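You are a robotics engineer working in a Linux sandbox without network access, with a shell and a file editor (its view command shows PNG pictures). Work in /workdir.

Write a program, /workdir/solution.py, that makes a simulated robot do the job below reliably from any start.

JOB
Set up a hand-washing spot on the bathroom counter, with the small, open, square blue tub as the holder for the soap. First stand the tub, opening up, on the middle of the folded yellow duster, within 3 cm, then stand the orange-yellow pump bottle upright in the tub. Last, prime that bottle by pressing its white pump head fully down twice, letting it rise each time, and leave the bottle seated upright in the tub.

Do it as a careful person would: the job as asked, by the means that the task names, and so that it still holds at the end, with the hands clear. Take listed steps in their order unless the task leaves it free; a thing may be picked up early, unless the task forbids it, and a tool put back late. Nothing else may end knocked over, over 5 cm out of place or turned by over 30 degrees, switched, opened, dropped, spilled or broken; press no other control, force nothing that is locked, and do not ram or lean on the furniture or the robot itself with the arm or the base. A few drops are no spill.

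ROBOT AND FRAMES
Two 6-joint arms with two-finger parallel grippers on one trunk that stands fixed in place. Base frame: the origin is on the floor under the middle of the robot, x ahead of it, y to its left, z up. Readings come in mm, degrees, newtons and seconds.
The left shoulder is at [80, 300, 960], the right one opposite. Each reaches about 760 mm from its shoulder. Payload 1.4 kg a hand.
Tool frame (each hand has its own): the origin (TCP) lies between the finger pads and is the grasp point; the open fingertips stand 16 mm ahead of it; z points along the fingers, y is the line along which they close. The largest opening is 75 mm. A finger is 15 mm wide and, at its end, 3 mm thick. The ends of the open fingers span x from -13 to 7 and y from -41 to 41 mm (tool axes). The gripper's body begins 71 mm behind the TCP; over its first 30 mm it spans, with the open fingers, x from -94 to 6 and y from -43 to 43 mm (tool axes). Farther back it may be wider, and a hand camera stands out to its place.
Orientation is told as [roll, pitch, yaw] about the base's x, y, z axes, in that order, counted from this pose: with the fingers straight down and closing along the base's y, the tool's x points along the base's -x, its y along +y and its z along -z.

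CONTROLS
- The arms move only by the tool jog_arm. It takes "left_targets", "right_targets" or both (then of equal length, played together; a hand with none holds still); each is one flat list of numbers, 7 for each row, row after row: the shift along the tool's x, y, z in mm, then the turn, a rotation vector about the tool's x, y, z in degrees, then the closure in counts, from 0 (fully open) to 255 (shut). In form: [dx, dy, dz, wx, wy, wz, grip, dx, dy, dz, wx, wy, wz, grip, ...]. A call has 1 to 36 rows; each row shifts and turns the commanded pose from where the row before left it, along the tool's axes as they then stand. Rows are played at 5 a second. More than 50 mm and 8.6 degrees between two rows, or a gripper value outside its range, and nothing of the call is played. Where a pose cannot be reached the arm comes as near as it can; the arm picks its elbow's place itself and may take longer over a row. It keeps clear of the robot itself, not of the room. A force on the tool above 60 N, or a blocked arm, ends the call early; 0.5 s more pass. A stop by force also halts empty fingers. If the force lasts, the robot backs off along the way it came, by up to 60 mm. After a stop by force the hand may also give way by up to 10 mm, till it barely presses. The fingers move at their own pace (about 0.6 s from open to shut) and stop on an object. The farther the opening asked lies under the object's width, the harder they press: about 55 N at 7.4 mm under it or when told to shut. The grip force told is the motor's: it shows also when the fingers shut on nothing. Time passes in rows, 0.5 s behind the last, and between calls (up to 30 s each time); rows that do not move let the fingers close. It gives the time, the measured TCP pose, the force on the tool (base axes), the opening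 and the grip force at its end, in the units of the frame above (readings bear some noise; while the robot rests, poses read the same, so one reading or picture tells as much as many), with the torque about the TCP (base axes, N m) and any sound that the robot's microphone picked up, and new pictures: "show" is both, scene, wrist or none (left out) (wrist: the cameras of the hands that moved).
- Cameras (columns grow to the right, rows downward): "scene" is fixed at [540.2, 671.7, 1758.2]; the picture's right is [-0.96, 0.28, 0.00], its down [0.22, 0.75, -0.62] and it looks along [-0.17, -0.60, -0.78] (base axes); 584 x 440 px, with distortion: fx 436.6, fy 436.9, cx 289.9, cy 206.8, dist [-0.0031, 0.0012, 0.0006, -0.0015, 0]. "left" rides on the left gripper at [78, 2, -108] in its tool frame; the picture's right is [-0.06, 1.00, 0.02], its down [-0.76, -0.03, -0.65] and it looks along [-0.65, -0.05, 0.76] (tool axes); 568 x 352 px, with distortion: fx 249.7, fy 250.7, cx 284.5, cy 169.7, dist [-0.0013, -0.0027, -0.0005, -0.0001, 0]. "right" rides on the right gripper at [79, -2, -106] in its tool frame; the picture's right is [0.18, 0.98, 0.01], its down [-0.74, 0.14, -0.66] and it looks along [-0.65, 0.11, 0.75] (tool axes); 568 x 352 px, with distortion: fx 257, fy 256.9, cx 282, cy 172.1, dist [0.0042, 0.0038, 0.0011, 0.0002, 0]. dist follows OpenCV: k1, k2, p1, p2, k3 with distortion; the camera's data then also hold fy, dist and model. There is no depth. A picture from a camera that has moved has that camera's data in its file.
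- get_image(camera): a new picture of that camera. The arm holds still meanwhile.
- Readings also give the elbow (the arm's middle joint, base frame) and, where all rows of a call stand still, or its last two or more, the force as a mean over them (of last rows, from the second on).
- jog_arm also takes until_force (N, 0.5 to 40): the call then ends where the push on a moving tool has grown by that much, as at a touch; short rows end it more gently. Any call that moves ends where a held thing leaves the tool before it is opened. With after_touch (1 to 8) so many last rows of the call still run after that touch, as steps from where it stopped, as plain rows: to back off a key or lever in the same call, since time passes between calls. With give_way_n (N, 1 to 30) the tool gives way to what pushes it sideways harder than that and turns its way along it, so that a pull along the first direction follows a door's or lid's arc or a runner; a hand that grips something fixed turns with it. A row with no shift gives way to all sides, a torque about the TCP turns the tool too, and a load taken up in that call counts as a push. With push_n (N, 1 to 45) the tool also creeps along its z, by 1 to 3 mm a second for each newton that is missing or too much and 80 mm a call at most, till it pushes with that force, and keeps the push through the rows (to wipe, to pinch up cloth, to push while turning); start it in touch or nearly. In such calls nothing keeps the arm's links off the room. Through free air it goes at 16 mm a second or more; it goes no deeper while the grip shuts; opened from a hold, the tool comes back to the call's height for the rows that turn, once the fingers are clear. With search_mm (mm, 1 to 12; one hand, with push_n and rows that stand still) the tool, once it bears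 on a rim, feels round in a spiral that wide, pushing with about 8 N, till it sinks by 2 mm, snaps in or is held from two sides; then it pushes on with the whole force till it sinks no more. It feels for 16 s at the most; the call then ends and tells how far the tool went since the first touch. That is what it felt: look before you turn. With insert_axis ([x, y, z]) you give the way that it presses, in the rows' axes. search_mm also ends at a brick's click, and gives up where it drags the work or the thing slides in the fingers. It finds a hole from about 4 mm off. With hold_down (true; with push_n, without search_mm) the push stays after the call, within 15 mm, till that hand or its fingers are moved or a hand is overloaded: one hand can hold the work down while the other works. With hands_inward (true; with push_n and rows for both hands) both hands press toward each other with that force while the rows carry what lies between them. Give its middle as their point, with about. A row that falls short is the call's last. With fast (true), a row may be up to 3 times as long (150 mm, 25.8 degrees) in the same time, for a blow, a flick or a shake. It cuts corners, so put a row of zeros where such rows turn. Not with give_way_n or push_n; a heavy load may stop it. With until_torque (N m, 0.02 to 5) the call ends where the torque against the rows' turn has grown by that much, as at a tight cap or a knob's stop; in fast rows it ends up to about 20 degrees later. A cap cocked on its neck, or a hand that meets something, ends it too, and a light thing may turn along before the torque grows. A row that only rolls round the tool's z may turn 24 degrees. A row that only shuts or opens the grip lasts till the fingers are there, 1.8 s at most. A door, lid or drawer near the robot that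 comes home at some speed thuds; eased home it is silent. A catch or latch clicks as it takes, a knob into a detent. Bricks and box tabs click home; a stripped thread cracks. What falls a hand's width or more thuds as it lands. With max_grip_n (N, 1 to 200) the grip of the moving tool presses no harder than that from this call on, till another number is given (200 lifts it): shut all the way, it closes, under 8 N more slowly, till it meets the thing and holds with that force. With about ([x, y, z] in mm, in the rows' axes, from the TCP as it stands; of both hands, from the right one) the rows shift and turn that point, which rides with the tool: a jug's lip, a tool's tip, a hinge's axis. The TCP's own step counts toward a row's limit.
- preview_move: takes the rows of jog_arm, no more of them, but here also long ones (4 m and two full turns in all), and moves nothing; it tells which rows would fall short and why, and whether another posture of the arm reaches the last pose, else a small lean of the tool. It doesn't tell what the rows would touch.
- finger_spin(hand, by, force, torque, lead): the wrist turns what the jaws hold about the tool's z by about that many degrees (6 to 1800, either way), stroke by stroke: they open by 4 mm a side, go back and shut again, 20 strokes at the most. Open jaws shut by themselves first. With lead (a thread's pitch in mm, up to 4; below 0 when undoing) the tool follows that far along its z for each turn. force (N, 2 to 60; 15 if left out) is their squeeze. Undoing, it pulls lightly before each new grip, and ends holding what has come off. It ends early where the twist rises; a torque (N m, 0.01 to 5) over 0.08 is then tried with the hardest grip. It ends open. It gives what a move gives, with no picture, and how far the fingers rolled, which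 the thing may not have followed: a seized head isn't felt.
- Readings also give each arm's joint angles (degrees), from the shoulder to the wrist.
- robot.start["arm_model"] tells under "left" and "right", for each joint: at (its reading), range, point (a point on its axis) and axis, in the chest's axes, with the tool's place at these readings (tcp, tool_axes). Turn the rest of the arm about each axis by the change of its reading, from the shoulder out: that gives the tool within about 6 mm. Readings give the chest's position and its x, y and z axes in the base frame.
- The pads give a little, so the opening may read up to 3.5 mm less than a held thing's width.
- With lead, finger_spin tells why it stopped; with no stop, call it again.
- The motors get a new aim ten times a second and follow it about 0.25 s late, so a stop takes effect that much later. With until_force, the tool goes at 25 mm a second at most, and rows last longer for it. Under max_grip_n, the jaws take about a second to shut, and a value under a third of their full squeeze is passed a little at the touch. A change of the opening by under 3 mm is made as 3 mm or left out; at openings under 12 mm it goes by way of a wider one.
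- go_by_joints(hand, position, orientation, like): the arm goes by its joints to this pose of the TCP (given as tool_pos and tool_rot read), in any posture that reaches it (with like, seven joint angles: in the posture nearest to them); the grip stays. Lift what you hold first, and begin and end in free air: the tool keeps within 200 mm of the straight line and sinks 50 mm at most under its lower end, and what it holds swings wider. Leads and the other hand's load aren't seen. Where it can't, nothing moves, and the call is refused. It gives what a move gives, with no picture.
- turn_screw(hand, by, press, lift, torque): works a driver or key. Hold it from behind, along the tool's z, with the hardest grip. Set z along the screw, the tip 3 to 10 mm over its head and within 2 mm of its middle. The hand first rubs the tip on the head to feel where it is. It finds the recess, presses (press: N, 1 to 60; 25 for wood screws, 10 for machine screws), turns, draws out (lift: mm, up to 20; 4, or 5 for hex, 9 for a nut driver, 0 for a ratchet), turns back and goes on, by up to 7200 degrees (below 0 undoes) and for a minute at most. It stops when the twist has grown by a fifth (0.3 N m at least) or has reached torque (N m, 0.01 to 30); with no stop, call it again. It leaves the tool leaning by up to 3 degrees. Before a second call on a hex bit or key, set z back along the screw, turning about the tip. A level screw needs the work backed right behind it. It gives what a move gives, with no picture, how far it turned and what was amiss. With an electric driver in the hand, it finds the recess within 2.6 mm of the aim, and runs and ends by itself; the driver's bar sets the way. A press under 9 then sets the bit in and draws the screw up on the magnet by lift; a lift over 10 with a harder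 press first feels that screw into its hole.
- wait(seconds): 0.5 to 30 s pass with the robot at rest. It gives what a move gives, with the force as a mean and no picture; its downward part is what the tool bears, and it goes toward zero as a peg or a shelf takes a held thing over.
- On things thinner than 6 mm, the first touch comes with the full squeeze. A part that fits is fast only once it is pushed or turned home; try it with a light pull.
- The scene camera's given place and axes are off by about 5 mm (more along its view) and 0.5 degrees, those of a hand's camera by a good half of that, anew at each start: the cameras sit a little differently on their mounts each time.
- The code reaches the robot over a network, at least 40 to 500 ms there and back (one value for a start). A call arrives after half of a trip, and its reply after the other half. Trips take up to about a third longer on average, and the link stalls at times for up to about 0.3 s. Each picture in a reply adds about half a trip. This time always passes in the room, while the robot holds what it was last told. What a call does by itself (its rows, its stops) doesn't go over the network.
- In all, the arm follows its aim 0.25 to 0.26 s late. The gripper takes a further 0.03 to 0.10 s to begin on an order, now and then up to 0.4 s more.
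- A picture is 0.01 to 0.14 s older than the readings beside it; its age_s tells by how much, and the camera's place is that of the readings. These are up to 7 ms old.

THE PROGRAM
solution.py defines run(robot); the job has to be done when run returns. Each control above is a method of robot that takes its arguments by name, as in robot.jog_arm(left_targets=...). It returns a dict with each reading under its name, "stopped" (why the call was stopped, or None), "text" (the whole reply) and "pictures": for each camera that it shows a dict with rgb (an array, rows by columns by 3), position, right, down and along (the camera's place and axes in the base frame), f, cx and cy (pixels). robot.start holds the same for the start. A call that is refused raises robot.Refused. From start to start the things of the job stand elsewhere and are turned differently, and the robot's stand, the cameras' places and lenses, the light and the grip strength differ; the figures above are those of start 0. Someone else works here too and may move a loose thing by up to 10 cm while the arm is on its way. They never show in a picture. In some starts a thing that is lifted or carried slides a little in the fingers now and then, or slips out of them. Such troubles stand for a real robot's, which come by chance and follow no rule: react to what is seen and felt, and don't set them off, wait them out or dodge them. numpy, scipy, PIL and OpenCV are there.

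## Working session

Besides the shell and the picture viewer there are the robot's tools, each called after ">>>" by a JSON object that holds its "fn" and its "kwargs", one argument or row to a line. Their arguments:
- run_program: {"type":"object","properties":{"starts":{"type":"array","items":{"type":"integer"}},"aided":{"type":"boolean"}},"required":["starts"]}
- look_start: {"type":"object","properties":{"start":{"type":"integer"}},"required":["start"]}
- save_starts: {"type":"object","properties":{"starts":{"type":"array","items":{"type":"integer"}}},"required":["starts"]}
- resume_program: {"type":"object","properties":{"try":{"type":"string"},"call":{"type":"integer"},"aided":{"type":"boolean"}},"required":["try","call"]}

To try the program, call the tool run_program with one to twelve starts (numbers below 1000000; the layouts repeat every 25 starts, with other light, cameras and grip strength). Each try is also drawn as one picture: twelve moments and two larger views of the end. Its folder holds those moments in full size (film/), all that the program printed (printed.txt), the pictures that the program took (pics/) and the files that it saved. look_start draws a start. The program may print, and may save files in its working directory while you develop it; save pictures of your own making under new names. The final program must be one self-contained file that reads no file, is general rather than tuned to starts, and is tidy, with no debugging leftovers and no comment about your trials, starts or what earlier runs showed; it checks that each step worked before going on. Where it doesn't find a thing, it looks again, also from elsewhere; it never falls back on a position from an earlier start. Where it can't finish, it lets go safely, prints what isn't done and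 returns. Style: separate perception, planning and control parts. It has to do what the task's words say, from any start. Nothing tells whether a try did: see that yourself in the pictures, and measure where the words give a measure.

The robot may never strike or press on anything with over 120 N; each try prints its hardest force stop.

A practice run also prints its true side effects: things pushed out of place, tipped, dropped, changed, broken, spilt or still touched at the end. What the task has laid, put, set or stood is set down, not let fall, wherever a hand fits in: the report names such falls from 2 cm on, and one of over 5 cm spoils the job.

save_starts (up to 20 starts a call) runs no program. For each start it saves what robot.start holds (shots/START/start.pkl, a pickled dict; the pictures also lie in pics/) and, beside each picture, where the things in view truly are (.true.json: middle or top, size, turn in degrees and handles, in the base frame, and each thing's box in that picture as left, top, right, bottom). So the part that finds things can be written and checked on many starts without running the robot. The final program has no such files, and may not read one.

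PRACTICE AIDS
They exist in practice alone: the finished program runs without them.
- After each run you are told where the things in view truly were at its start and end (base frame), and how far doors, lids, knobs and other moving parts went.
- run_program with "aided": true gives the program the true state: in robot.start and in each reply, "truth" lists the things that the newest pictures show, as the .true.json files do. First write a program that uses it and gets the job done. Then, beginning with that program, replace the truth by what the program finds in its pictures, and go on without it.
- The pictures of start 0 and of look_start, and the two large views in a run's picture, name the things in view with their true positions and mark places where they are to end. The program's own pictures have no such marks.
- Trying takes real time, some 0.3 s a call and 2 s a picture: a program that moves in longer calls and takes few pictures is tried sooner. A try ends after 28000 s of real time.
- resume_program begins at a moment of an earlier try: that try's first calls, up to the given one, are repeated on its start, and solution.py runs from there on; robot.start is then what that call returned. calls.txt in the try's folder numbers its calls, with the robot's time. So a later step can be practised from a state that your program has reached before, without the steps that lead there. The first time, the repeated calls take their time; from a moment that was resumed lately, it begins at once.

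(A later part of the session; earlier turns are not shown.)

>>> {"fn": "run_program", "kwargs": {
  "starts": [150,152,155,158,161,163,165,167,169,171,173,174]
}}

```text
start 150: the program ran to its end; ended at 210 s after 176 calls; force stops 0; side effects: none; picture: runs/036_start150/film.png
truly, at the start (base frame, mm): detergent cup middle [473.0, -276.0, 906.0], turned 122.0 degrees; folded duster middle [488.0, 288.0, 888.0]; hand wash pump bottle middle [537.0, 19.0, 946.0], turned -59.0 degrees; washer cup top [473.0, -276.0, 882.0], turned 122.0 degrees; hand wash pump bottle pump middle [532.0, 16.0, 1042.0], slid to -0.0 (shut 0.0, open 12.0); spectacles middle [657.0, 226.0, 899.0], turned -107.0 degrees; dental retainer middle [666.0, 403.0, 883.0], turned -12.0 degrees; counter top right drawer middle [579.0, -560.0, 709.0], slid to 0.0 (shut 0.0, open 391.0); pill dish middle [622.0, -13.0, 884.0], turned -15.0 degrees; tablet middle [631.0, -24.0, 884.0], turned 93.0 degrees; rinsing cup middle [706.0, -135.0, 916.0], turned -50.0 degrees; tablet middle [625.0, -1.0, 884.0], turned -15.0 degrees; silver bangle middle [690.0, 89.0, 882.0], turned -4.0 degrees; ultrasonic cleaner start button middle [739.0, 186.0, 925.0], slid to -0.0 (shut 0.0, open 3.0)
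truly, at the end (base frame, mm): detergent cup middle [490.0, 288.0, 918.0], turned -179.0 degrees; folded duster middle [487.0, 288.0, 886.0]; hand wash pump bottle middle [489.0, 288.0, 963.0], turned -29.0 degrees; washer cup top [491.0, 288.0, 895.0], turned -179.0 degrees; hand wash pump bottle pump middle [486.0, 284.0, 1058.0], slid to -0.0 (shut 0.0, open 12.0); dental retainer middle [666.0, 403.0, 883.0], turned -12.0 degrees; spectacles middle [657.0, 226.0, 899.0], turned -107.0 degrees
truly, parts that move: hand wash pump bottle pump slides from 0 (shut) to 12 (open) mm: -0 at the start, -0 to 12 on the way, -0 at the end; counter top right drawer slides from 0 (shut) to 391 (open) mm: 0 at the start, 0 to 0 on the way, 0 at the end; ultrasonic cleaner start button slides from 0 (shut) to 3 (open) mm: -0 at the start, -0 to -0 on the way, -0 at the end; straightener jaw turns from 0 (shut) to 10 (open) degrees: -0 at the start, -0 to -0 on the way, -0 at the end; facial steamer switch slides from 0 (shut) to 12 (open) mm: 0 at the start, 0 to 0 on the way, 0 at the end; hair dryer switch slides from 0 (shut) to 18 (open) mm: 0 at the start, 0 to 0 on the way, 0 at the end; ultrasonic cleaner lid turns from 0 (shut) to 98 (open) degrees: -0 at the start, -0 to -0 on the way, -0 at the end; ultraviolet steriliser start button slides from 0 (shut) to 3 (open) mm: -0 at the start, -0 to -0 on the way, -0 at the end
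Trying again: the tub is not where it was
Done.

start 152: the program ran to its end; ended at 242 s after 166 calls; force stops 0; side effects: none; picture: runs/036_start152/film.png
truly, at the start (base frame, mm): detergent cup middle [526.0, -292.0, 904.0], turned 84.0 degrees; folded duster middle [451.0, 252.0, 886.0]; hand wash pump bottle middle [565.0, -55.0, 945.0], turned -152.0 degrees; washer cup top [526.0, -292.0, 881.0], turned 84.0 degrees; hand wash pump bottle pump middle [562.0, -50.0, 1040.0], slid to -0.0 (shut 0.0, open 12.0); spectacles middle [644.0, 198.0, 897.0], turned -92.0 degrees; rinsing cup middle [640.0, -190.0, 914.0], turned -21.0 degrees; dental retainer middle [660.0, 343.0, 881.0], turned -2.0 degrees; silver bangle middle [598.0, 59.0, 881.0], turned 6.0 degrees; toothbrush middle [649.0, 508.0, 885.0], turned -94.0 degrees; ultrasonic cleaner start button middle [699.0, 151.0, 924.0], slid to -0.0 (shut 0.0, open 3.0); pill dish middle [637.0, -33.0, 882.0], turned -13.0 degrees; counter top right drawer middle [564.0, -599.0, 708.0], slid to 0.0 (shut 0.0, open 391.0); hair dryer middle [713.0, -379.0, 914.0], turned -92.0 degrees; toothbrush middle [682.0, 517.0, 885.0], turned -90.0 degrees; ultraviolet steriliser start button middle [727.0, 420.0, 909.0], slid to -0.0 (shut 0.0, open 3.0)
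truly, at the end (base frame, mm): detergent cup middle [453.0, 253.0, 917.0], turned 175.0 degrees; folded duster middle [451.0, 252.0, 885.0]; hand wash pump bottle middle [455.0, 253.0, 961.0], turned -124.0 degrees; washer cup top [453.0, 253.0, 893.0], turned 175.0 degrees; hand wash pump bottle pump middle [450.0, 257.0, 1057.0], slid to -0.0 (shut 0.0, open 12.0); dental retainer middle [660.0, 343.0, 881.0], turned -2.0 degrees; toothbrush middle [649.0, 508.0, 885.0], turned -94.0 degrees; spectacles middle [644.0, 198.0, 897.0], turned -92.0 degrees
truly, parts that move: hand wash pump bottle pump slides from 0 (shut) to 12 (open) mm: -0 at the start, -0 to 12 on the way, -0 at the end; ultrasonic cleaner start button slides from 0 (shut) to 3 (open) mm: -0 at the start, -0 to -0 on the way, -0 at the end; counter top right drawer slides from 0 (shut) to 391 (open) mm: 0 at the start, 0 to 0 on the way, 0 at the end; ultraviolet steriliser start button slides from 0 (shut) to 3 (open) mm: -0 at the start, -0 to -0 on the way, -0 at the end; hair dryer switch slides from 0 (shut) to 18 (open) mm: 0 at the start, 0 to 0 on the way, 0 at the end; facial steamer switch slides from 0 (shut) to 12 (open) mm: 0 at the start, 0 to 0 on the way, 0 at the end; straightener jaw turns from 0 (shut) to 10 (open) degrees: -0 at the start, -0 to -0 on the way, -0 at the end; counter right door turns from 0 (shut) to 105 (open) degrees: 0 at the start, 0 to 0 on the way, 0 at the end
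Done.

start 155: the program ran to its end; ended at 161 s after 147 calls; force stops 0; side effects: none; picture: runs/036_start155/film.png
truly, at the start (base frame, mm): detergent cup middle [473.0, -182.0, 906.0], turned -43.0 degrees; folded duster middle [438.0, 273.0, 888.0]; hand wash pump bottle middle [507.0, 22.0, 946.0], turned -126.0 degrees; hand wash pump bottle pump middle [502.0, 25.0, 1042.0], slid to -0.0 (shut 0.0, open 12.0); silver bangle middle [604.0, 144.0, 882.0], turned -46.0 degrees; spectacles middle [633.0, 284.0, 899.0], turned -91.0 degrees; tablet middle [598.0, 34.0, 884.0], turned -119.0 degrees; tablet middle [615.0, 54.0, 884.0], turned -11.0 degrees; pill dish middle [612.0, 41.0, 884.0], turned -11.0 degrees; tablet middle [622.0, 31.0, 884.0], turned 97.0 degrees; dental retainer middle [642.0, 447.0, 883.0], turned 1.0 degrees; ultrasonic cleaner start button middle [693.0, 257.0, 925.0], slid to -0.0 (shut 0.0, open 3.0); counter top right drawer middle [605.0, -500.0, 709.0], slid to 0.0 (shut 0.0, open 391.0); rinsing cup middle [682.0, -96.0, 916.0], turned -41.0 degrees; counter left door middle [405.0, 276.0, 466.0], turned to 0.0 degrees (shut 0.0, open 105.0)
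truly, at the end (base frame, mm): detergent cup middle [440.0, 276.0, 918.0], turned -4.0 degrees; folded duster middle [438.0, 273.0, 886.0]; hand wash pump bottle middle [438.0, 269.0, 962.0], turned -118.0 degrees; washer cup top [440.0, 276.0, 894.0], turned -4.0 degrees; hand wash pump bottle pump middle [433.0, 271.0, 1058.0], slid to -0.0 (shut 0.0, open 12.0); spectacles middle [633.0, 284.0, 899.0], turned -91.0 degrees; dental retainer middle [642.0, 447.0, 883.0], turned 1.0 degrees; bath brush middle [277.0, -766.0, 1358.0], turned -179.0 degrees; silver bangle middle [604.0, 144.0, 882.0], turned -46.0 degrees
truly, parts that move: hand wash pump bottle pump slides from 0 (shut) to 12 (open) mm: -0 at the start, -0 to 12 on the way, -0 at the end; ultrasonic cleaner start button slides from 0 (shut) to 3 (open) mm: -0 at the start, -0 to -0 on the way, -0 at the end; counter top right drawer slides from 0 (shut) to 391 (open) mm: 0 at the start, 0 to 0 on the way, 0 at the end; counter left door turns from 0 (shut) to 105 (open) degrees: 0 at the start, 0 to 0 on the way, 0 at the end; facial steamer switch slides from 0 (shut) to 12 (open) mm: 0 at the start, 0 to 0 on the way, 0 at the end; ultrasonic cleaner lid turns from 0 (shut) to 98 (open) degrees: -0 at the start, -0 to -0 on the way, -0 at the end; ultraviolet steriliser start button slides from 0 (shut) to 3 (open) mm: -0 at the start, -0 to -0 on the way, -0 at the end
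Done.

start 158: the program ran to its end; ended at 147 s after 142 calls; force stops 0; side effects: none; picture: runs/036_start158/film.png
truly, at the start (base frame, mm): detergent cup middle [489.0, -173.0, 912.0], turned -117.0 degrees; folded duster middle [450.0, 245.0, 895.0]; hand wash pump bottle middle [527.0, 37.0, 953.0], turned -131.0 degrees; washer cup top [489.0, -173.0, 889.0], turned -117.0 degrees; hand wash pump bottle pump middle [523.0, 41.0, 1049.0], slid to -0.0 (shut 0.0, open 12.0); spectacles middle [630.0, 285.0, 906.0], turned -89.0 degrees; silver bangle middle [619.0, 149.0, 889.0], turned 0.0 degrees; rinsing cup middle [586.0, -90.0, 923.0], turned 24.0 degrees; dental retainer middle [638.0, 430.0, 890.0], turned 1.0 degrees; tablet middle [616.0, 34.0, 891.0], turned -25.0 degrees; pill dish middle [610.0, 22.0, 890.0], turned -25.0 degrees; ultrasonic cleaner start button middle [688.0, 241.0, 932.0], slid to -0.0 (shut 0.0, open 3.0); counter top right drawer middle [596.0, -516.0, 716.0], slid to 0.0 (shut 0.0, open 391.0); tablet middle [618.0, 9.0, 891.0], turned 83.0 degrees; counter left door middle [400.0, 261.0, 473.0], turned to 0.0 degrees (shut 0.0, open 105.0); hair dryer middle [731.0, -288.0, 923.0], turned -89.0 degrees
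truly, at the end (base frame, mm): detergent cup middle [450.0, 243.0, 925.0], turned -98.0 degrees; folded duster middle [450.0, 245.0, 893.0]; hand wash pump bottle middle [449.0, 240.0, 969.0], turned -118.0 degrees; washer cup top [450.0, 243.0, 901.0], turned -98.0 degrees; hand wash pump bottle pump middle [444.0, 242.0, 1065.0], slid to -0.0 (shut 0.0, open 12.0); spectacles middle [630.0, 285.0, 906.0], turned -89.0 degrees; dental retainer middle [638.0, 430.0, 890.0], turned 1.0 degrees; toothbrush middle [620.0, 594.0, 891.0], turned -91.0 degrees
truly, parts that move: hand wash pump bottle pump slides from 0 (shut) to 12 (open) mm: -0 at the start, -0 to 12 on the way, -0 at the end; ultrasonic cleaner start button slides from 0 (shut) to 3 (open) mm: -0 at the start, -0 to -0 on the way, -0 at the end; counter top right drawer slides from 0 (shut) to 391 (open) mm: 0 at the start, 0 to 0 on the way, 0 at the end; counter left door turns from 0 (shut) to 105 (open) degrees: 0 at the start, 0 to 0 on the way, 0 at the end; facial steamer switch slides from 0 (shut) to 12 (open) mm: 0 at the start, 0 to 0 on the way, 0 at the end; hair dryer switch slides from 0 (shut) to 18 (open) mm: 0 at the start, 0 to 0 on the way, 0 at the end; ultrasonic cleaner lid turns from 0 (shut) to 98 (open) degrees: -0 at the start, -0 to -0 on the way, -0 at the end; ultraviolet steriliser start button slides from 0 (shut) to 3 (open) mm: -0 at the start, -0 to -0 on the way, -0 at the end
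Done.

start 161: the program ran to its end; ended at 265 s after 196 calls; force stops 0; side effects: none; picture: runs/036_start161/film.png
truly, at the start (base frame, mm): detergent cup middle [481.0, -303.0, 905.0], turned -8.0 degrees; folded duster middle [573.0, 282.0, 888.0]; hand wash pump bottle middle [602.0, 25.0, 946.0], turned -131.0 degrees; hand wash pump bottle pump middle [598.0, 29.0, 1042.0], slid to -0.0 (shut 0.0, open 12.0); spectacles middle [706.0, 207.0, 899.0], turned -97.0 degrees; dental retainer middle [748.0, 357.0, 882.0], turned 0.0 degrees; rinsing cup middle [671.0, -173.0, 915.0], turned 47.0 degrees; silver bangle middle [704.0, 61.0, 882.0], turned -7.0 degrees; ultrasonic cleaner start button middle [757.0, 156.0, 925.0], slid to -0.0 (shut 0.0, open 3.0); pill dish middle [644.0, -84.0, 883.0], turned 46.0 degrees; toothbrush middle [733.0, 516.0, 885.0], turned -99.0 degrees; counter top right drawer middle [569.0, -582.0, 709.0], slid to 0.0 (shut 0.0, open 391.0); ultraviolet steriliser start button middle [805.0, 422.0, 910.0], slid to -0.0 (shut 0.0, open 3.0); toothbrush middle [767.0, 522.0, 885.0], turned -95.0 degrees; counter left door middle [475.0, 213.0, 465.0], turned to 0.0 degrees (shut 0.0, open 105.0); ultrasonic cleaner middle [824.0, 204.0, 930.0], turned -97.0 degrees
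truly, at the end (base frame, mm): detergent cup middle [557.0, 278.0, 918.0], turned 88.0 degrees; folded duster middle [573.0, 282.0, 886.0]; hand wash pump bottle middle [558.0, 280.0, 962.0], turned -107.0 degrees; washer cup top [557.0, 278.0, 894.0], turned 88.0 degrees; hand wash pump bottle pump middle [552.0, 282.0, 1058.0], slid to -0.0 (shut 0.0, open 12.0)
truly, parts that move: hand wash pump bottle pump slides from 0 (shut) to 12 (open) mm: -0 at the start, -0 to 12 on the way, -0 at the end; ultrasonic cleaner start button slides from 0 (shut) to 3 (open) mm: -0 at the start, -0 to -0 on the way, -0 at the end; counter top right drawer slides from 0 (shut) to 391 (open) mm: 0 at the start, 0 to 0 on the way, 0 at the end; ultraviolet steriliser start button slides from 0 (shut) to 3 (open) mm: -0 at the start, -0 to -0 on the way, -0 at the end; counter left door turns from 0 (shut) to 105 (open) degrees: 0 at the start, 0 to 0 on the way, 0 at the end; straightener jaw turns from 0 (shut) to 10 (open) degrees: -0 at the start, -0 to -0 on the way, -0 at the end; facial steamer switch slides from 0 (shut) to 12 (open) mm: 0 at the start, 0 to 0 on the way, 0 at the end; hair dryer switch slides from 0 (shut) to 18 (open) mm: 0 at the start, 0 to 0 on the way, 0 at the end
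Done.

start 163: the program ran to its end; ended at 230 s after 225 calls; force stops 0; side effects: none; picture: runs/036_start163/film.png
truly, at the start (base frame, mm): detergent cup middle [473.0, -136.0, 911.0], turned -170.0 degrees; folded duster middle [499.0, 179.0, 893.0]; hand wash pump bottle middle [491.0, 33.0, 952.0], turned -134.0 degrees; washer cup top [473.0, -136.0, 888.0], turned -170.0 degrees; hand wash pump bottle pump middle [487.0, 37.0, 1047.0], slid to -0.0 (shut 0.0, open 12.0); spectacles middle [648.0, 271.0, 904.0], turned -82.0 degrees; rinsing cup middle [595.0, -89.0, 921.0], turned 61.0 degrees; dental retainer middle [663.0, 427.0, 888.0], turned 1.0 degrees; ultrasonic cleaner start button middle [712.0, 237.0, 931.0], slid to -0.0 (shut 0.0, open 3.0); silver bangle middle [691.0, 135.0, 888.0], turned 1.0 degrees; counter top right drawer middle [620.0, -519.0, 715.0], slid to 0.0 (shut 0.0, open 391.0); counter left door middle [425.0, 258.0, 471.0], turned to 0.0 degrees (shut 0.0, open 105.0); tablet middle [629.0, 5.0, 890.0], turned -124.0 degrees; tablet middle [647.0, 24.0, 890.0], turned -16.0 degrees; pill dish middle [644.0, 12.0, 889.0], turned -16.0 degrees; toothbrush middle [642.0, 591.0, 892.0], turned -91.0 degrees
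truly, at the end (base frame, mm): detergent cup middle [500.0, 181.0, 923.0], turned -103.0 degrees; folded duster middle [499.0, 179.0, 892.0]; hand wash pump bottle middle [502.0, 182.0, 968.0], turned -117.0 degrees; washer cup top [500.0, 181.0, 900.0], turned -103.0 degrees; hand wash pump bottle pump middle [498.0, 185.0, 1063.0], slid to -0.0 (shut 0.0, open 12.0); spectacles middle [648.0, 271.0, 904.0], turned -82.0 degrees; dental retainer middle [663.0, 427.0, 888.0], turned 1.0 degrees
truly, parts that move: hand wash pump bottle pump slides from 0 (shut) to 12 (open) mm: -0 at the start, -0 to 12 on the way, -0 at the end; ultrasonic cleaner start button slides from 0 (shut) to 3 (open) mm: -0 at the start, -0 to -0 on the way, -0 at the end; counter top right drawer slides from 0 (shut) to 391 (open) mm: 0 at the start, 0 to 0 on the way, 0 at the end; counter left door turns from 0 (shut) to 105 (open) degrees: 0 at the start, 0 to 0 on the way, 0 at the end; facial steamer switch slides from 0 (shut) to 12 (open) mm: 0 at the start, 0 to 0 on the way, 0 at the end; hair dryer switch slides from 0 (shut) to 18 (open) mm: 0 at the start, 0 to 0 on the way, 0 at the end; straightener jaw turns from 0 (shut) to 10 (open) degrees: -0 at the start, -0 to -0 on the way, -0 at the end; ultrasonic cleaner lid turns from 0 (shut) to 98 (open) degrees: -0 at the start, -0 to -0 on the way, -0 at the end
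Trying again: the tub is not where it was
Trying again: the bottle is not where it was
Trying again: the bottle is not where it was
Done.

start 165: the program ran to its end; ended at 182 s after 191 calls; force stops 0; side effects: none; picture: runs/036_start165/film.png
truly, at the start (base frame, mm): detergent cup middle [506.0, -275.0, 915.0], turned 156.0 degrees; folded duster middle [510.0, 299.0, 897.0]; hand wash pump bottle middle [610.0, 24.0, 955.0], turned -7.0 degrees; hand wash pump bottle pump middle [609.0, 19.0, 1051.0], slid to -0.0 (shut 0.0, open 12.0); spectacles middle [669.0, 260.0, 908.0], turned -85.0 degrees; rinsing cup middle [640.0, -107.0, 925.0], turned 29.0 degrees; dental retainer middle [687.0, 410.0, 892.0], turned 2.0 degrees; silver bangle middle [694.0, 98.0, 891.0], turned 42.0 degrees; counter left door middle [452.0, 236.0, 475.0], turned to 0.0 degrees (shut 0.0, open 105.0); ultrasonic cleaner start button middle [740.0, 221.0, 934.0], slid to -0.0 (shut 0.0, open 3.0)
truly, at the end (base frame, mm): detergent cup middle [514.0, 298.0, 927.0], turned -91.0 degrees; folded duster middle [510.0, 299.0, 896.0]; hand wash pump bottle middle [510.0, 295.0, 972.0], turned 8.0 degrees; washer cup top [514.0, 298.0, 904.0], turned -91.0 degrees; hand wash pump bottle pump middle [511.0, 290.0, 1067.0], slid to -0.0 (shut 0.0, open 12.0)
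truly, parts that move: hand wash pump bottle pump slides from 0 (shut) to 12 (open) mm: -0 at the start, -0 to 12 on the way, -0 at the end; counter left door turns from 0 (shut) to 105 (open) degrees: 0 at the start, 0 to 0 on the way, 0 at the end; ultrasonic cleaner start button slides from 0 (shut) to 3 (open) mm: -0 at the start, -0 to -0 on the way, -0 at the end; hair dryer switch slides from 0 (shut) to 18 (open) mm: 0 at the start, 0 to 0 on the way, 0 at the end; counter top right drawer slides from 0 (shut) to 391 (open) mm: 0 at the start, 0 to 0 on the way, 0 at the end; straightener jaw turns from 0 (shut) to 10 (open) degrees: -0 at the start, -0 to -0 on the way, -0 at the end; facial steamer switch slides from 0 (shut) to 12 (open) mm: 0 at the start, 0 to 0 on the way, 0 at the end; counter right door turns from 0 (shut) to 105 (open) degrees: 0 at the start, 0 to 0 on the way, 0 at the end
Trying again: the tub is not where it was
Done.

start 167: the program ran to its end; ended at 181 s after 188 calls; force stops 0; side effects: none; picture: runs/036_start167/film.png
truly, at the start (base frame, mm): detergent cup middle [552.0, -58.0, 910.0], turned -87.0 degrees; folded duster middle [504.0, 223.0, 892.0]; hand wash pump bottle middle [582.0, 34.0, 951.0], turned 100.0 degrees; washer cup top [552.0, -58.0, 887.0], turned -87.0 degrees; hand wash pump bottle pump middle [588.0, 35.0, 1046.0], slid to -0.0 (shut 0.0, open 12.0); spectacles middle [683.0, 278.0, 903.0], turned -88.0 degrees; counter top right drawer middle [668.0, -523.0, 714.0], slid to 0.0 (shut 0.0, open 391.0); dental retainer middle [687.0, 424.0, 887.0], turned 2.0 degrees; silver bangle middle [681.0, 141.0, 887.0], turned 0.0 degrees; rinsing cup middle [753.0, -81.0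, 920.0], turned -47.0 degrees; tablet middle [672.0, 23.0, 888.0], turned -135.0 degrees; tablet middle [694.0, 13.0, 888.0], turned 81.0 degrees; pill dish middle [687.0, 26.0, 888.0], turned -27.0 degrees; ultrasonic cleaner start button middle [742.0, 236.0, 930.0], slid to -0.0 (shut 0.0, open 3.0); counter left door middle [454.0, 249.0, 470.0], turned to 0.0 degrees (shut 0.0, open 105.0); tablet middle [693.0, 38.0, 888.0], turned -27.0 degrees
truly, at the end (base frame, mm): detergent cup middle [503.0, 225.0, 922.0], turned -7.0 degrees; folded duster middle [504.0, 223.0, 891.0]; hand wash pump bottle middle [504.0, 224.0, 967.0], turned 107.0 degrees; washer cup top [503.0, 225.0, 899.0], turned -7.0 degrees; hand wash pump bottle pump middle [509.0, 226.0, 1062.0], slid to -0.0 (shut 0.0, open 12.0)
truly, parts that move: hand wash pump bottle pump slides from 0 (shut) to 12 (open) mm: -0 at the start, -0 to 12 on the way, -0 at the end; counter top right drawer slides from 0 (shut) to 391 (open) mm: 0 at the start, 0 to 0 on the way, 0 at the end; ultrasonic cleaner start button slides from 0 (shut) to 3 (open) mm: -0 at the start, -0 to -0 on the way, -0 at the end; counter left door turns from 0 (shut) to 105 (open) degrees: 0 at the start, 0 to 0 on the way, 0 at the end; facial steamer switch slides from 0 (shut) to 12 (open) mm: 0 at the start, 0 to 0 on the way, 0 at the end; hair dryer switch slides from 0 (shut) to 18 (open) mm: 0 at the start, 0 to 0 on the way, 0 at the end; ultrasonic cleaner lid turns from 0 (shut) to 98 (open) degrees: -0 at the start, -0 to -0 on the way, -0 at the end
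Done.

start 169: the program ran to its end; ended at 184 s after 175 calls; force stops 0; side effects: none; picture: runs/036_start169/film.png
truly, at the start (base frame, mm): detergent cup middle [550.0, -220.0, 912.0], turned 0.0 degrees; folded duster middle [453.0, 196.0, 894.0]; hand wash pump bottle middle [502.0, 19.0, 952.0], turned -52.0 degrees; washer cup top [550.0, -220.0, 888.0], turned 0.0 degrees; hand wash pump bottle pump middle [498.0, 16.0, 1048.0], slid to -0.0 (shut 0.0, open 12.0); spectacles middle [593.0, 308.0, 905.0], turned -84.0 degrees; dental retainer middle [636.0, 458.0, 889.0], turned 2.0 degrees; silver bangle middle [649.0, 167.0, 888.0], turned 2.0 degrees; ultrasonic cleaner start button middle [688.0, 269.0, 931.0], slid to -0.0 (shut 0.0, open 3.0); counter top right drawer middle [604.0, -489.0, 715.0], slid to 0.0 (shut 0.0, open 391.0); tablet middle [643.0, 78.0, 890.0], turned 2.0 degrees; tablet middle [632.0, 55.0, 890.0], turned -106.0 degrees; pill dish middle [643.0, 65.0, 890.0], turned 2.0 degrees; counter left door middle [400.0, 285.0, 472.0], turned to 0.0 degrees (shut 0.0, open 105.0); tablet middle [655.0, 58.0, 890.0], turned 110.0 degrees; rinsing cup middle [667.0, -56.0, 922.0], turned -25.0 degrees
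truly, at the end (base frame, mm): detergent cup middle [452.0, 197.0, 924.0], turned 78.0 degrees; folded duster middle [453.0, 196.0, 892.0]; hand wash pump bottle middle [451.0, 202.0, 968.0], turned -36.0 degrees; washer cup top [451.0, 197.0, 900.0], turned 78.0 degrees; hand wash pump bottle pump middle [448.0, 198.0, 1064.0], slid to -0.0 (shut 0.0, open 12.0); spectacles middle [593.0, 308.0, 905.0], turned -84.0 degrees; dental retainer middle [636.0, 458.0, 889.0], turned 2.0 degrees
truly, parts that move: hand wash pump bottle pump slides from 0 (shut) to 12 (open) mm: -0 at the start, -0 to 12 on the way, -0 at the end; ultrasonic cleaner start button slides from 0 (shut) to 3 (open) mm: -0 at the start, -0 to -0 on the way, -0 at the end; counter top right drawer slides from 0 (shut) to 391 (open) mm: 0 at the start, 0 to 0 on the way, 0 at the end; counter left door turns from 0 (shut) to 105 (open) degrees: 0 at the start, 0 to 0 on the way, 0 at the end; hair dryer switch slides from 0 (shut) to 18 (open) mm: 0 at the start, 0 to 0 on the way, 0 at the end; straightener jaw turns from 0 (shut) to 10 (open) degrees: -0 at the start, -0 to -0 on the way, -0 at the end; facial steamer switch slides from 0 (shut) to 12 (open) mm: 0 at the start, 0 to 0 on the way, 0 at the end; ultrasonic cleaner lid turns from 0 (shut) to 98 (open) degrees: -0 at the start, -0 to -0 on the way, -0 at the end
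Trying again: the tub is not where it was
Done.

start 171: the program ran to its end; ended at 199 s after 181 calls; force stops 0; side effects: none; picture: runs/036_start171/film.png
truly, at the start (base frame, mm): detergent cup middle [493.0, -234.0, 902.0], turned 152.0 degrees; folded duster middle [487.0, 263.0, 884.0]; hand wash pump bottle middle [493.0, 24.0, 942.0], turned -136.0 degrees; washer cup top [493.0, -234.0, 878.0], turned 152.0 degrees; hand wash pump bottle pump middle [490.0, 28.0, 1038.0], slid to -0.0 (shut 0.0, open 12.0); spectacles middle [638.0, 275.0, 895.0], turned -90.0 degrees; dental retainer middle [648.0, 421.0, 879.0], turned 0.0 degrees; silver bangle middle [636.0, 128.0, 878.0], turned 3.0 degrees; rinsing cup middle [599.0, -61.0, 912.0], turned 42.0 degrees; ultrasonic cleaner start button middle [695.0, 230.0, 921.0], slid to -0.0 (shut 0.0, open 3.0); counter top right drawer middle [591.0, -525.0, 705.0], slid to 0.0 (shut 0.0, open 391.0); tablet middle [624.0, 41.0, 880.0], turned 21.0 degrees; pill dish middle [629.0, 29.0, 880.0], turned 21.0 degrees; tablet middle [621.0, 15.0, 880.0], turned -87.0 degrees; tablet middle [643.0, 25.0, 880.0], turned 129.0 degrees; toothbrush middle [630.0, 585.0, 882.0], turned -92.0 degrees
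truly, at the end (base frame, mm): detergent cup middle [495.0, 266.0, 914.0], turned -94.0 degrees; folded duster middle [488.0, 263.0, 882.0]; hand wash pump bottle middle [497.0, 263.0, 959.0], turned -108.0 degrees; washer cup top [495.0, 266.0, 891.0], turned -94.0 degrees; hand wash pump bottle pump middle [492.0, 264.0, 1054.0], slid to -0.0 (shut 0.0, open 12.0); spectacles middle [638.0, 275.0, 895.0], turned -90.0 degrees; dental retainer middle [648.0, 421.0, 879.0], turned 0.0 degrees; toothbrush middle [630.0, 585.0, 882.0], turned -92.0 degrees
truly, parts that move: hand wash pump bottle pump slides from 0 (shut) to 12 (open) mm: -0 at the start, -0 to 12 on the way, -0 at the end; ultrasonic cleaner start button slides from 0 (shut) to 3 (open) mm: -0 at the start, -0 to -0 on the way, -0 at the end; counter top right drawer slides from 0 (shut) to 391 (open) mm: 0 at the start, 0 to 0 on the way, 0 at the end; facial steamer switch slides from 0 (shut) to 12 (open) mm: 0 at the start, 0 to 0 on the way, 0 at the end; straightener jaw turns from 0 (shut) to 10 (open) degrees: -0 at the start, -0 to -0 on the way, -0 at the end; hair dryer switch slides from 0 (shut) to 18 (open) mm: 0 at the start, 0 to 0 on the way, 0 at the end; ultrasonic cleaner lid turns from 0 (shut) to 98 (open) degrees: -0 at the start, -0 to -0 on the way, -0 at the end; ultraviolet steriliser start button slides from 0 (shut) to 3 (open) mm: -0 at the start, -0 to -0 on the way, -0 at the end
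Done.

start 173: the program ran to its end; ended at 179 s after 186 calls; force stops 0; side effects: none; picture: runs/036_start173/film.png
truly, at the start (base frame, mm): detergent cup middle [492.0, -76.0, 907.0], turned -77.0 degrees; folded duster middle [567.0, 236.0, 889.0]; hand wash pump bottle middle [547.0, 30.0, 947.0], turned -57.0 degrees; washer cup top [492.0, -76.0, 883.0], turned -77.0 degrees; hand wash pump bottle pump middle [542.0, 28.0, 1043.0], slid to -0.0 (shut 0.0, open 12.0); spectacles middle [715.0, 190.0, 900.0], turned -96.0 degrees; dental retainer middle [741.0, 349.0, 884.0], turned -38.0 degrees; rinsing cup middle [648.0, -206.0, 917.0], turned -19.0 degrees; tablet middle [624.0, -73.0, 885.0], turned -162.0 degrees; tablet middle [640.0, -91.0, 885.0], turned 54.0 degrees; toothbrush middle [741.0, 499.0, 888.0], turned -98.0 degrees; pill dish middle [640.0, -77.0, 885.0], turned -54.0 degrees; ultrasonic cleaner start button middle [766.0, 139.0, 926.0], slid to -0.0 (shut 0.0, open 3.0); silver bangle middle [713.0, 44.0, 883.0], turned -6.0 degrees; tablet middle [650.0, -69.0, 885.0], turned -54.0 degrees; ultraviolet steriliser start button middle [813.0, 405.0, 911.0], slid to -0.0 (shut 0.0, open 3.0)
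truly, at the end (base frame, mm): detergent cup middle [552.0, 237.0, 919.0], turned -6.0 degrees; folded duster middle [567.0, 236.0, 888.0]; hand wash pump bottle middle [548.0, 235.0, 963.0], turned -21.0 degrees; washer cup top [552.0, 237.0, 895.0], turned -6.0 degrees; hand wash pump bottle pump middle [545.0, 230.0, 1059.0], slid to -0.0 (shut 0.0, open 12.0)
truly, parts that move: hand wash pump bottle pump slides from 0 (shut) to 12 (open) mm: -0 at the start, -0 to 12 on the way, -0 at the end; ultrasonic cleaner start button slides from 0 (shut) to 3 (open) mm: -0 at the start, -0 to -0 on the way, -0 at the end; ultraviolet steriliser start button slides from 0 (shut) to 3 (open) mm: -0 at the start, -0 to -0 on the way, -0 at the end; counter top right drawer slides from 0 (shut) to 391 (open) mm: 0 at the start, 0 to 0 on the way, 0 at the end; facial steamer switch slides from 0 (shut) to 12 (open) mm: 0 at the start, 0 to 0 on the way, 0 at the end; ultrasonic cleaner lid turns from 0 (shut) to 98 (open) degrees: -0 at the start, -0 to -0 on the way, -0 at the end
Trying again: stopped in row 6 (left hand): the held thing left the tool
Done.

start 174: the program ran to its end; ended at 175 s after 197 calls; force stops 0; side effects: none; picture: runs/036_start174/film.png
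truly, at the start (base frame, mm): detergent cup middle [480.0, -178.0, 904.0], turned -42.0 degrees; folded duster middle [458.0, 259.0, 886.0]; hand wash pump bottle middle [526.0, 32.0, 944.0], turned 50.0 degrees; hand wash pump bottle pump middle [531.0, 28.0, 1040.0], slid to -0.0 (shut 0.0, open 12.0); spectacles middle [626.0, 252.0, 897.0], turned -86.0 degrees; dental retainer middle [623.0, 381.0, 881.0], turned -25.0 degrees; rinsing cup middle [644.0, -127.0, 914.0], turned -36.0 degrees; silver bangle middle [656.0, 104.0, 880.0], turned 6.0 degrees; ultrasonic cleaner start button middle [700.0, 219.0, 923.0], slid to -0.0 (shut 0.0, open 3.0); toothbrush middle [613.0, 569.0, 884.0], turned -88.0 degrees; ultraviolet steriliser start button middle [700.0, 489.0, 908.0], slid to -0.0 (shut 0.0, open 3.0); counter left door middle [412.0, 225.0, 464.0], turned to 0.0 degrees (shut 0.0, open 105.0); toothbrush middle [645.0, 581.0, 884.0], turned -84.0 degrees
truly, at the end (base frame, mm): detergent cup middle [458.0, 258.0, 916.0], turned -6.0 degrees; folded duster middle [458.0, 259.0, 884.0]; hand wash pump bottle middle [464.0, 261.0, 960.0], turned 71.0 degrees; washer cup top [458.0, 258.0, 892.0], turned -6.0 degrees; hand wash pump bottle pump middle [469.0, 260.0, 1056.0], slid to -0.0 (shut 0.0, open 12.0); dental retainer middle [623.0, 381.0, 881.0], turned -25.0 degrees; spectacles middle [626.0, 252.0, 897.0], turned -86.0 degrees; toothbrush middle [613.0, 569.0, 884.0], turned -88.0 degrees
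truly, parts that move: hand wash pump bottle pump slides from 0 (shut) to 12 (open) mm: -0 at the start, -0 to 12 on the way, -0 at the end; ultrasonic cleaner start button slides from 0 (shut) to 3 (open) mm: -0 at the start, -0 to -0 on the way, -0 at the end; ultraviolet steriliser start button slides from 0 (shut) to 3 (open) mm: -0 at the start, -0 to -0 on the way, -0 at the end; counter left door turns from 0 (shut) to 105 (open) degrees: 0 at the start, 0 to 0 on the way, 0 at the end; facial steamer switch slides from 0 (shut) to 12 (open) mm: 0 at the start, 0 to 0 on the way, 0 at the end; counter top right drawer slides from 0 (shut) to 391 (open) mm: 0 at the start, 0 to 0 on the way, 0 at the end; hair dryer switch slides from 0 (shut) to 18 (open) mm: 0 at the start, 0 to 0 on the way, 0 at the end; counter right door turns from 0 (shut) to 105 (open) degrees: 0 at the start, 0 to 0 on the way, 0 at the end
Done.
```

View /workdir/runs/036_start173/film.png

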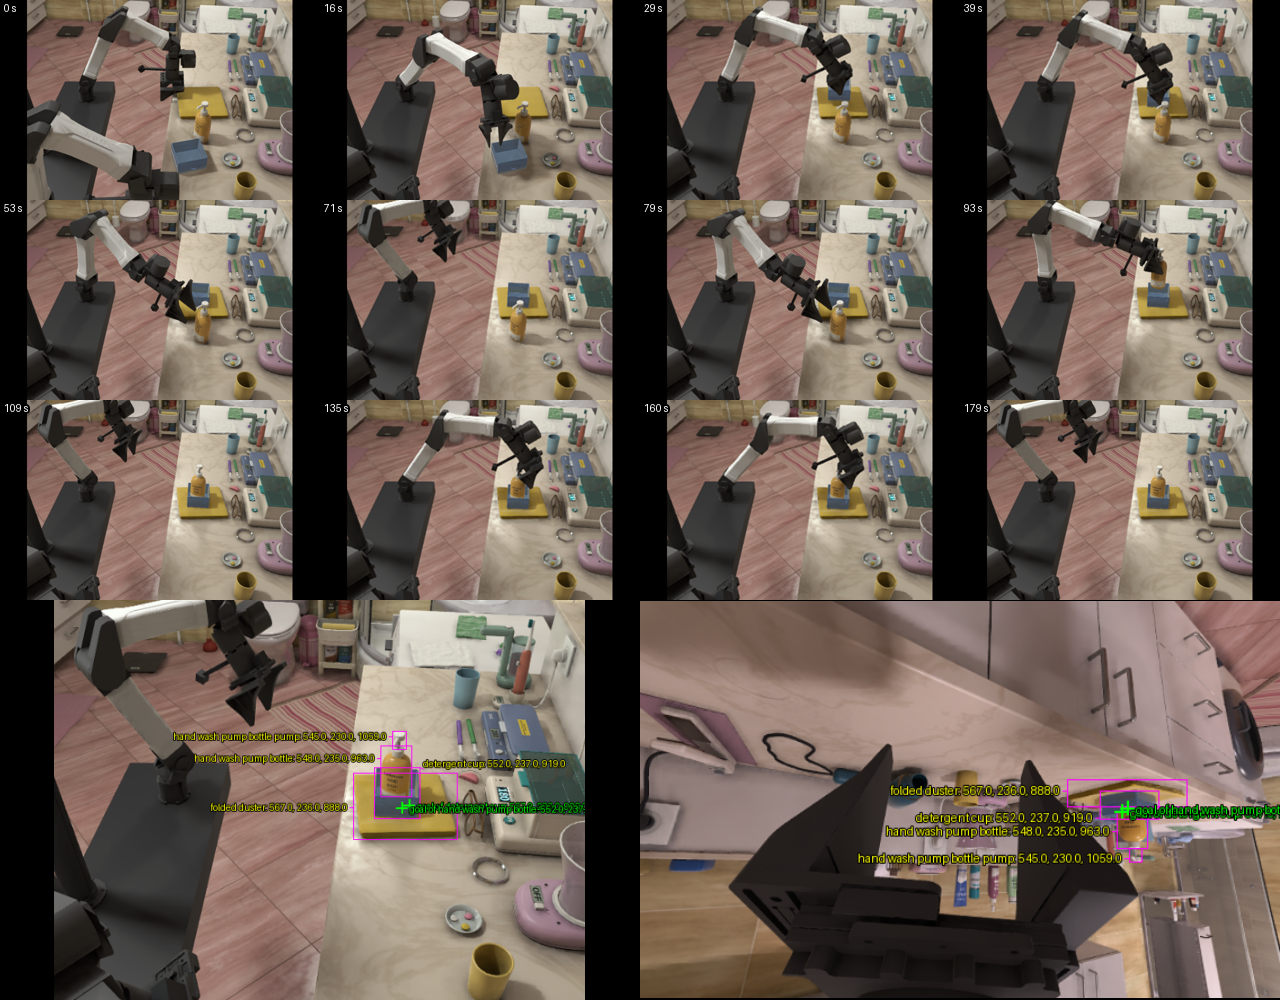

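View /workdir/runs/036_start163/film.png

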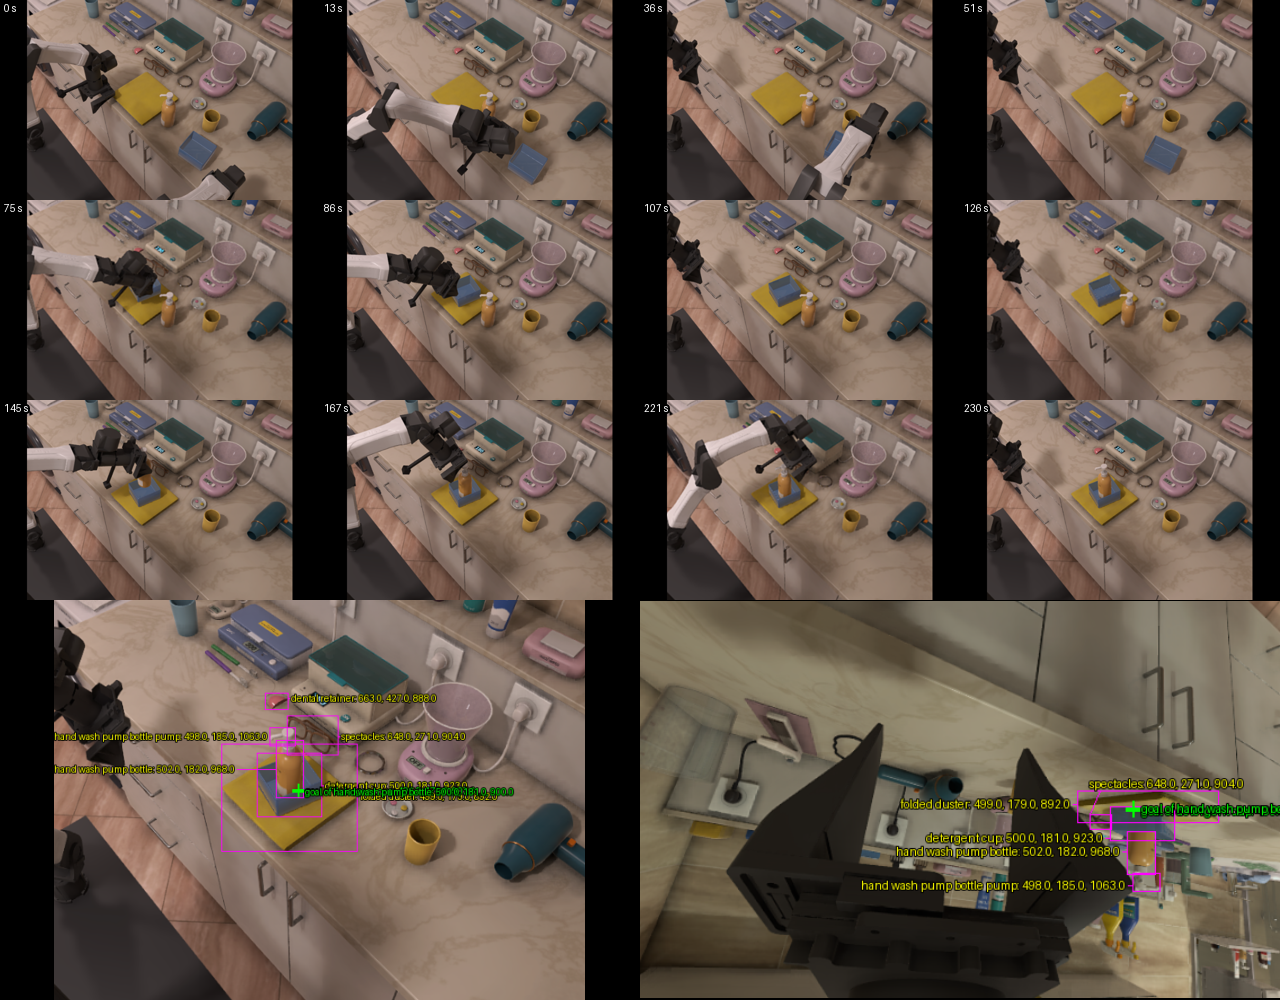

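```bash
cd /workdir && ls runs/036_start173 && grep -n -B6 -A10 "left the tool" runs/036_start173/calls.txt | cut -c1-260 | head -40; head -5 runs/036_start173/calls.txt | cut -c1-260
```

```text
calls.txt
film
film.png
pics
printed.txt
solution.py
1 3.7 s jog_arm
2 7.1 s jog_arm
3 7.1 s get_image
4 7.3 s get_image
5 7.4 s get_image
```

```bash
cd /workdir/dev && cat rpics.py; cat mont.py; ls ../runs/036_start163/pics | grep png | tr '\n' ' '; echo; sed -n 55,125p ../runs/036_start163/calls.txt | tr '\n' ';'
```

```text
# approximate replay of a run from its saved pictures only (no log): hand poses come from the hand cameras' data
from rp import *
import glob,json,os
def load(path):
    p=json.load(open(path[:-4]+'.json'));p['rgb']=cv2.imread(path)[...,::-1];return p
def groups(run):
    G=[]
    for f in sorted(glob.glob(f'/workdir/runs/{run}/pics/*.png')):
        n,c=os.path.basename(f)[:-4].split('_');n=int(n)
        if n==0:
            if not G: G.append((0,{}))
        elif c=='scene' or c in G[-1][1] or n>G[-1][0]+2: G.append((n,{}))
        G[-1][1][c]=f
    return G
if __name__=='__main__':
    run,like=sys.argv[1:3]
    s=pickle.load(open(f'/workdir/runs/{like}/log.pkl','rb'))[0]
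    w=World(s);M={k:w.told[k].inverse()@View(s['pictures'][k]).told for k in SIDES};ims=[]
    for n,g in groups(run):
        if n>100: break
        p={c:load(f) for c,f in g.items()}
        for k in SIDES:
            if k in p:
                told=View(p[k]).told@M[k].inverse();st=w.told[k].step_to(told)
                w.loosen(k,np.sqrt((length(st[:3])+3*length(st[3:]))/100)*w.HAND_DRIFT);w.told[k]=told
        w.observe(p if n else {'scene':p['scene']});print(n,line(w,{}))
        if str(n) in sys.argv[3:]: ims.append(draw(w,'scene',str(n)))
    if ims: mont(ims,'/workdir/v/m.png',3)
import sys,cv2,numpy as np,os
def mont(files,out,cols=3,scale=1.0):
    ims=[]
    for f in files:
        im=cv2.imread(f) if isinstance(f,str) else f
        if isinstance(f,str):
            if 'scene' not in f and 'film' not in f: im=np.ascontiguousarray(im[::-1,::-1])
            im=cv2.resize(im,None,fx=scale,fy=scale,interpolation=cv2.INTER_CUBIC if scale>1 else cv2.INTER_AREA)
            cv2.putText(im,os.path.basename(f)[:-4],(3,14),0,0.5,(0,255,0),1)
        ims.append(im)
    h=max(i.shape[0] for i in ims);w=max(i.shape[1] for i in ims)
    n=-(-len(ims)//cols);M=np.zeros((n*h,cols*w,3),np.uint8)
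    for k,i in enumerate(ims): M[k//cols*h:k//cols*h+i.shape[0],k%cols*w:k%cols*w+i.shape[1]]=i
    cv2.imwrite(out,M)
if __name__=='__main__': mont(sys.argv[3:],'/workdir/v/m.png',int(sys.argv[1]),float(sys.argv[2]))
000_left.png 000_right.png 000_scene.png 004_scene.png 005_left.png 006_right.png 009_scene.png 010_left.png 012_scene.png 013_left.png 014_right.png 016_scene.png 017_right.png 021_scene.png 022_right.png 024_scene.png 025_right.png 030_scene.png 031_right.png 033_scene.png 034_left.png 035_right.png 038_scene.png 039_left.png 040_right.png 050_scene.png 051_right.png 053_scene.png 054_left.png 055_right.png 058_scene.png 059_left.png 063_scene.png 064_left.png 067_scene.png 068_left.png 071_scene.png 072_left.png 075_scene.png 076_left.png 077_right.png 089_scene.png 090_left.png 092_scene.png 093_left.png 094_right.png 096_scene.png 097_right.png 100_scene.png 101_right.png 103_scene.png 104_right.png 108_scene.png 109_left.png 110_right.png 112_scene.png 113_right.png 116_scene.png 117_right.png 119_scene.png 120_right.png 124_scene.png 125_left.png 126_right.png 128_scene.png 129_left.png 132_scene.png 133_left.png 135_scene.png 136_left.png 140_scene.png 141_left.png 143_scene.png 144_left.png 145_right.png 158_scene.png 159_left.png 161_scene.png 162_left.png 163_right.png 165_scene.png 166_left.png 167_right.png 168_left.png 170_left.png 173_left.png 178_left.png 183_left.png 185_left.png 187_left.png 189_left.png 192_left.png 194_left.png 196_left.png 198_left.png 200_left.png 202_left.png 207_left.png 208_left.png 211_left.png 213_left.png 215_left.png 217_left.png 219_left.png 222_left.png 224_left.png 226_left.png 228_left.png 230_left.png 235_left.png 238_scene.png 239_left.png 240_right.png 
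55 57.1 s get_image;56 58.5 s jog_arm;57 60.7 s jog_arm;58 61.5 s jog_arm;59 61.6 s get_image;60 61.8 s get_image;61 63.8 s jog_arm;62 64.8 s jog_arm;63 64.9 s get_image;64 65.0 s get_image;65 66.5 s jog_arm;66 68.2 s jog_arm;67 68.4 s get_image;68 68.5 s get_image;69 75.0 s jog_arm;70 75.1 s get_image;71 75.3 s get_image;72 75.5 s get_image;73 77.1 s jog_arm;74 77.9 s jog_arm;75 78.7 s jog_arm;76 79.5 s jog_arm;77 80.3 s jog_arm;78 81.1 s jog_arm;79 81.9 s jog_arm;80 83.2 s jog_arm;81 85.8 s jog_arm;82 85.9 s get_image;83 86.0 s get_image;84 89.2 s jog_arm;85 89.4 s get_image;86 89.5 s get_image;87 89.7 s get_image;88 94.2 s jog_arm;89 94.3 s get_image;90 94.5 s get_image;91 96.6 s jog_arm;92 97.4 s jog_arm;93 97.6 s get_image;94 97.7 s get_image;95 100.0 s jog_arm;96 100.1 s get_image;97 100.3 s get_image;98 103.3 s jog_arm;99 107.3 s jog_arm;100 107.4 s get_image;101 107.6 s get_image;102 107.8 s get_image;103 112.4 s jog_arm;104 112.5 s get_image;105 112.7 s get_image;106 115.0 s jog_arm;107 115.8 s jog_arm;108 115.9 s get_image;109 116.1 s get_image;110 118.4 s jog_arm;111 118.5 s get_image;112 118.7 s get_image;113 121.7 s jog_arm;114 125.6 s jog_arm;115 125.7 s get_image;116 125.9 s get_image;117 126.1 s get_image;118 130.2 s jog_arm;119 130.3 s get_image;120 130.5 s get_image;121 132.7 s jog_arm;122 133.5 s jog_arm;123 133.6 s get_image;124 133.8 s get_image;125 136.0 s jog_arm;
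```

```bash
cd /workdir/dev && P=../runs/036_start163/pics && python mont.py 3 0.9 $P/096_scene.png $P/100_scene.png $P/103_scene.png $P/097_right.png $P/101_right.png $P/104_right.png $P/117_right.png $P/120_right.png $P/136_left.png
```

```text
(no output)
```

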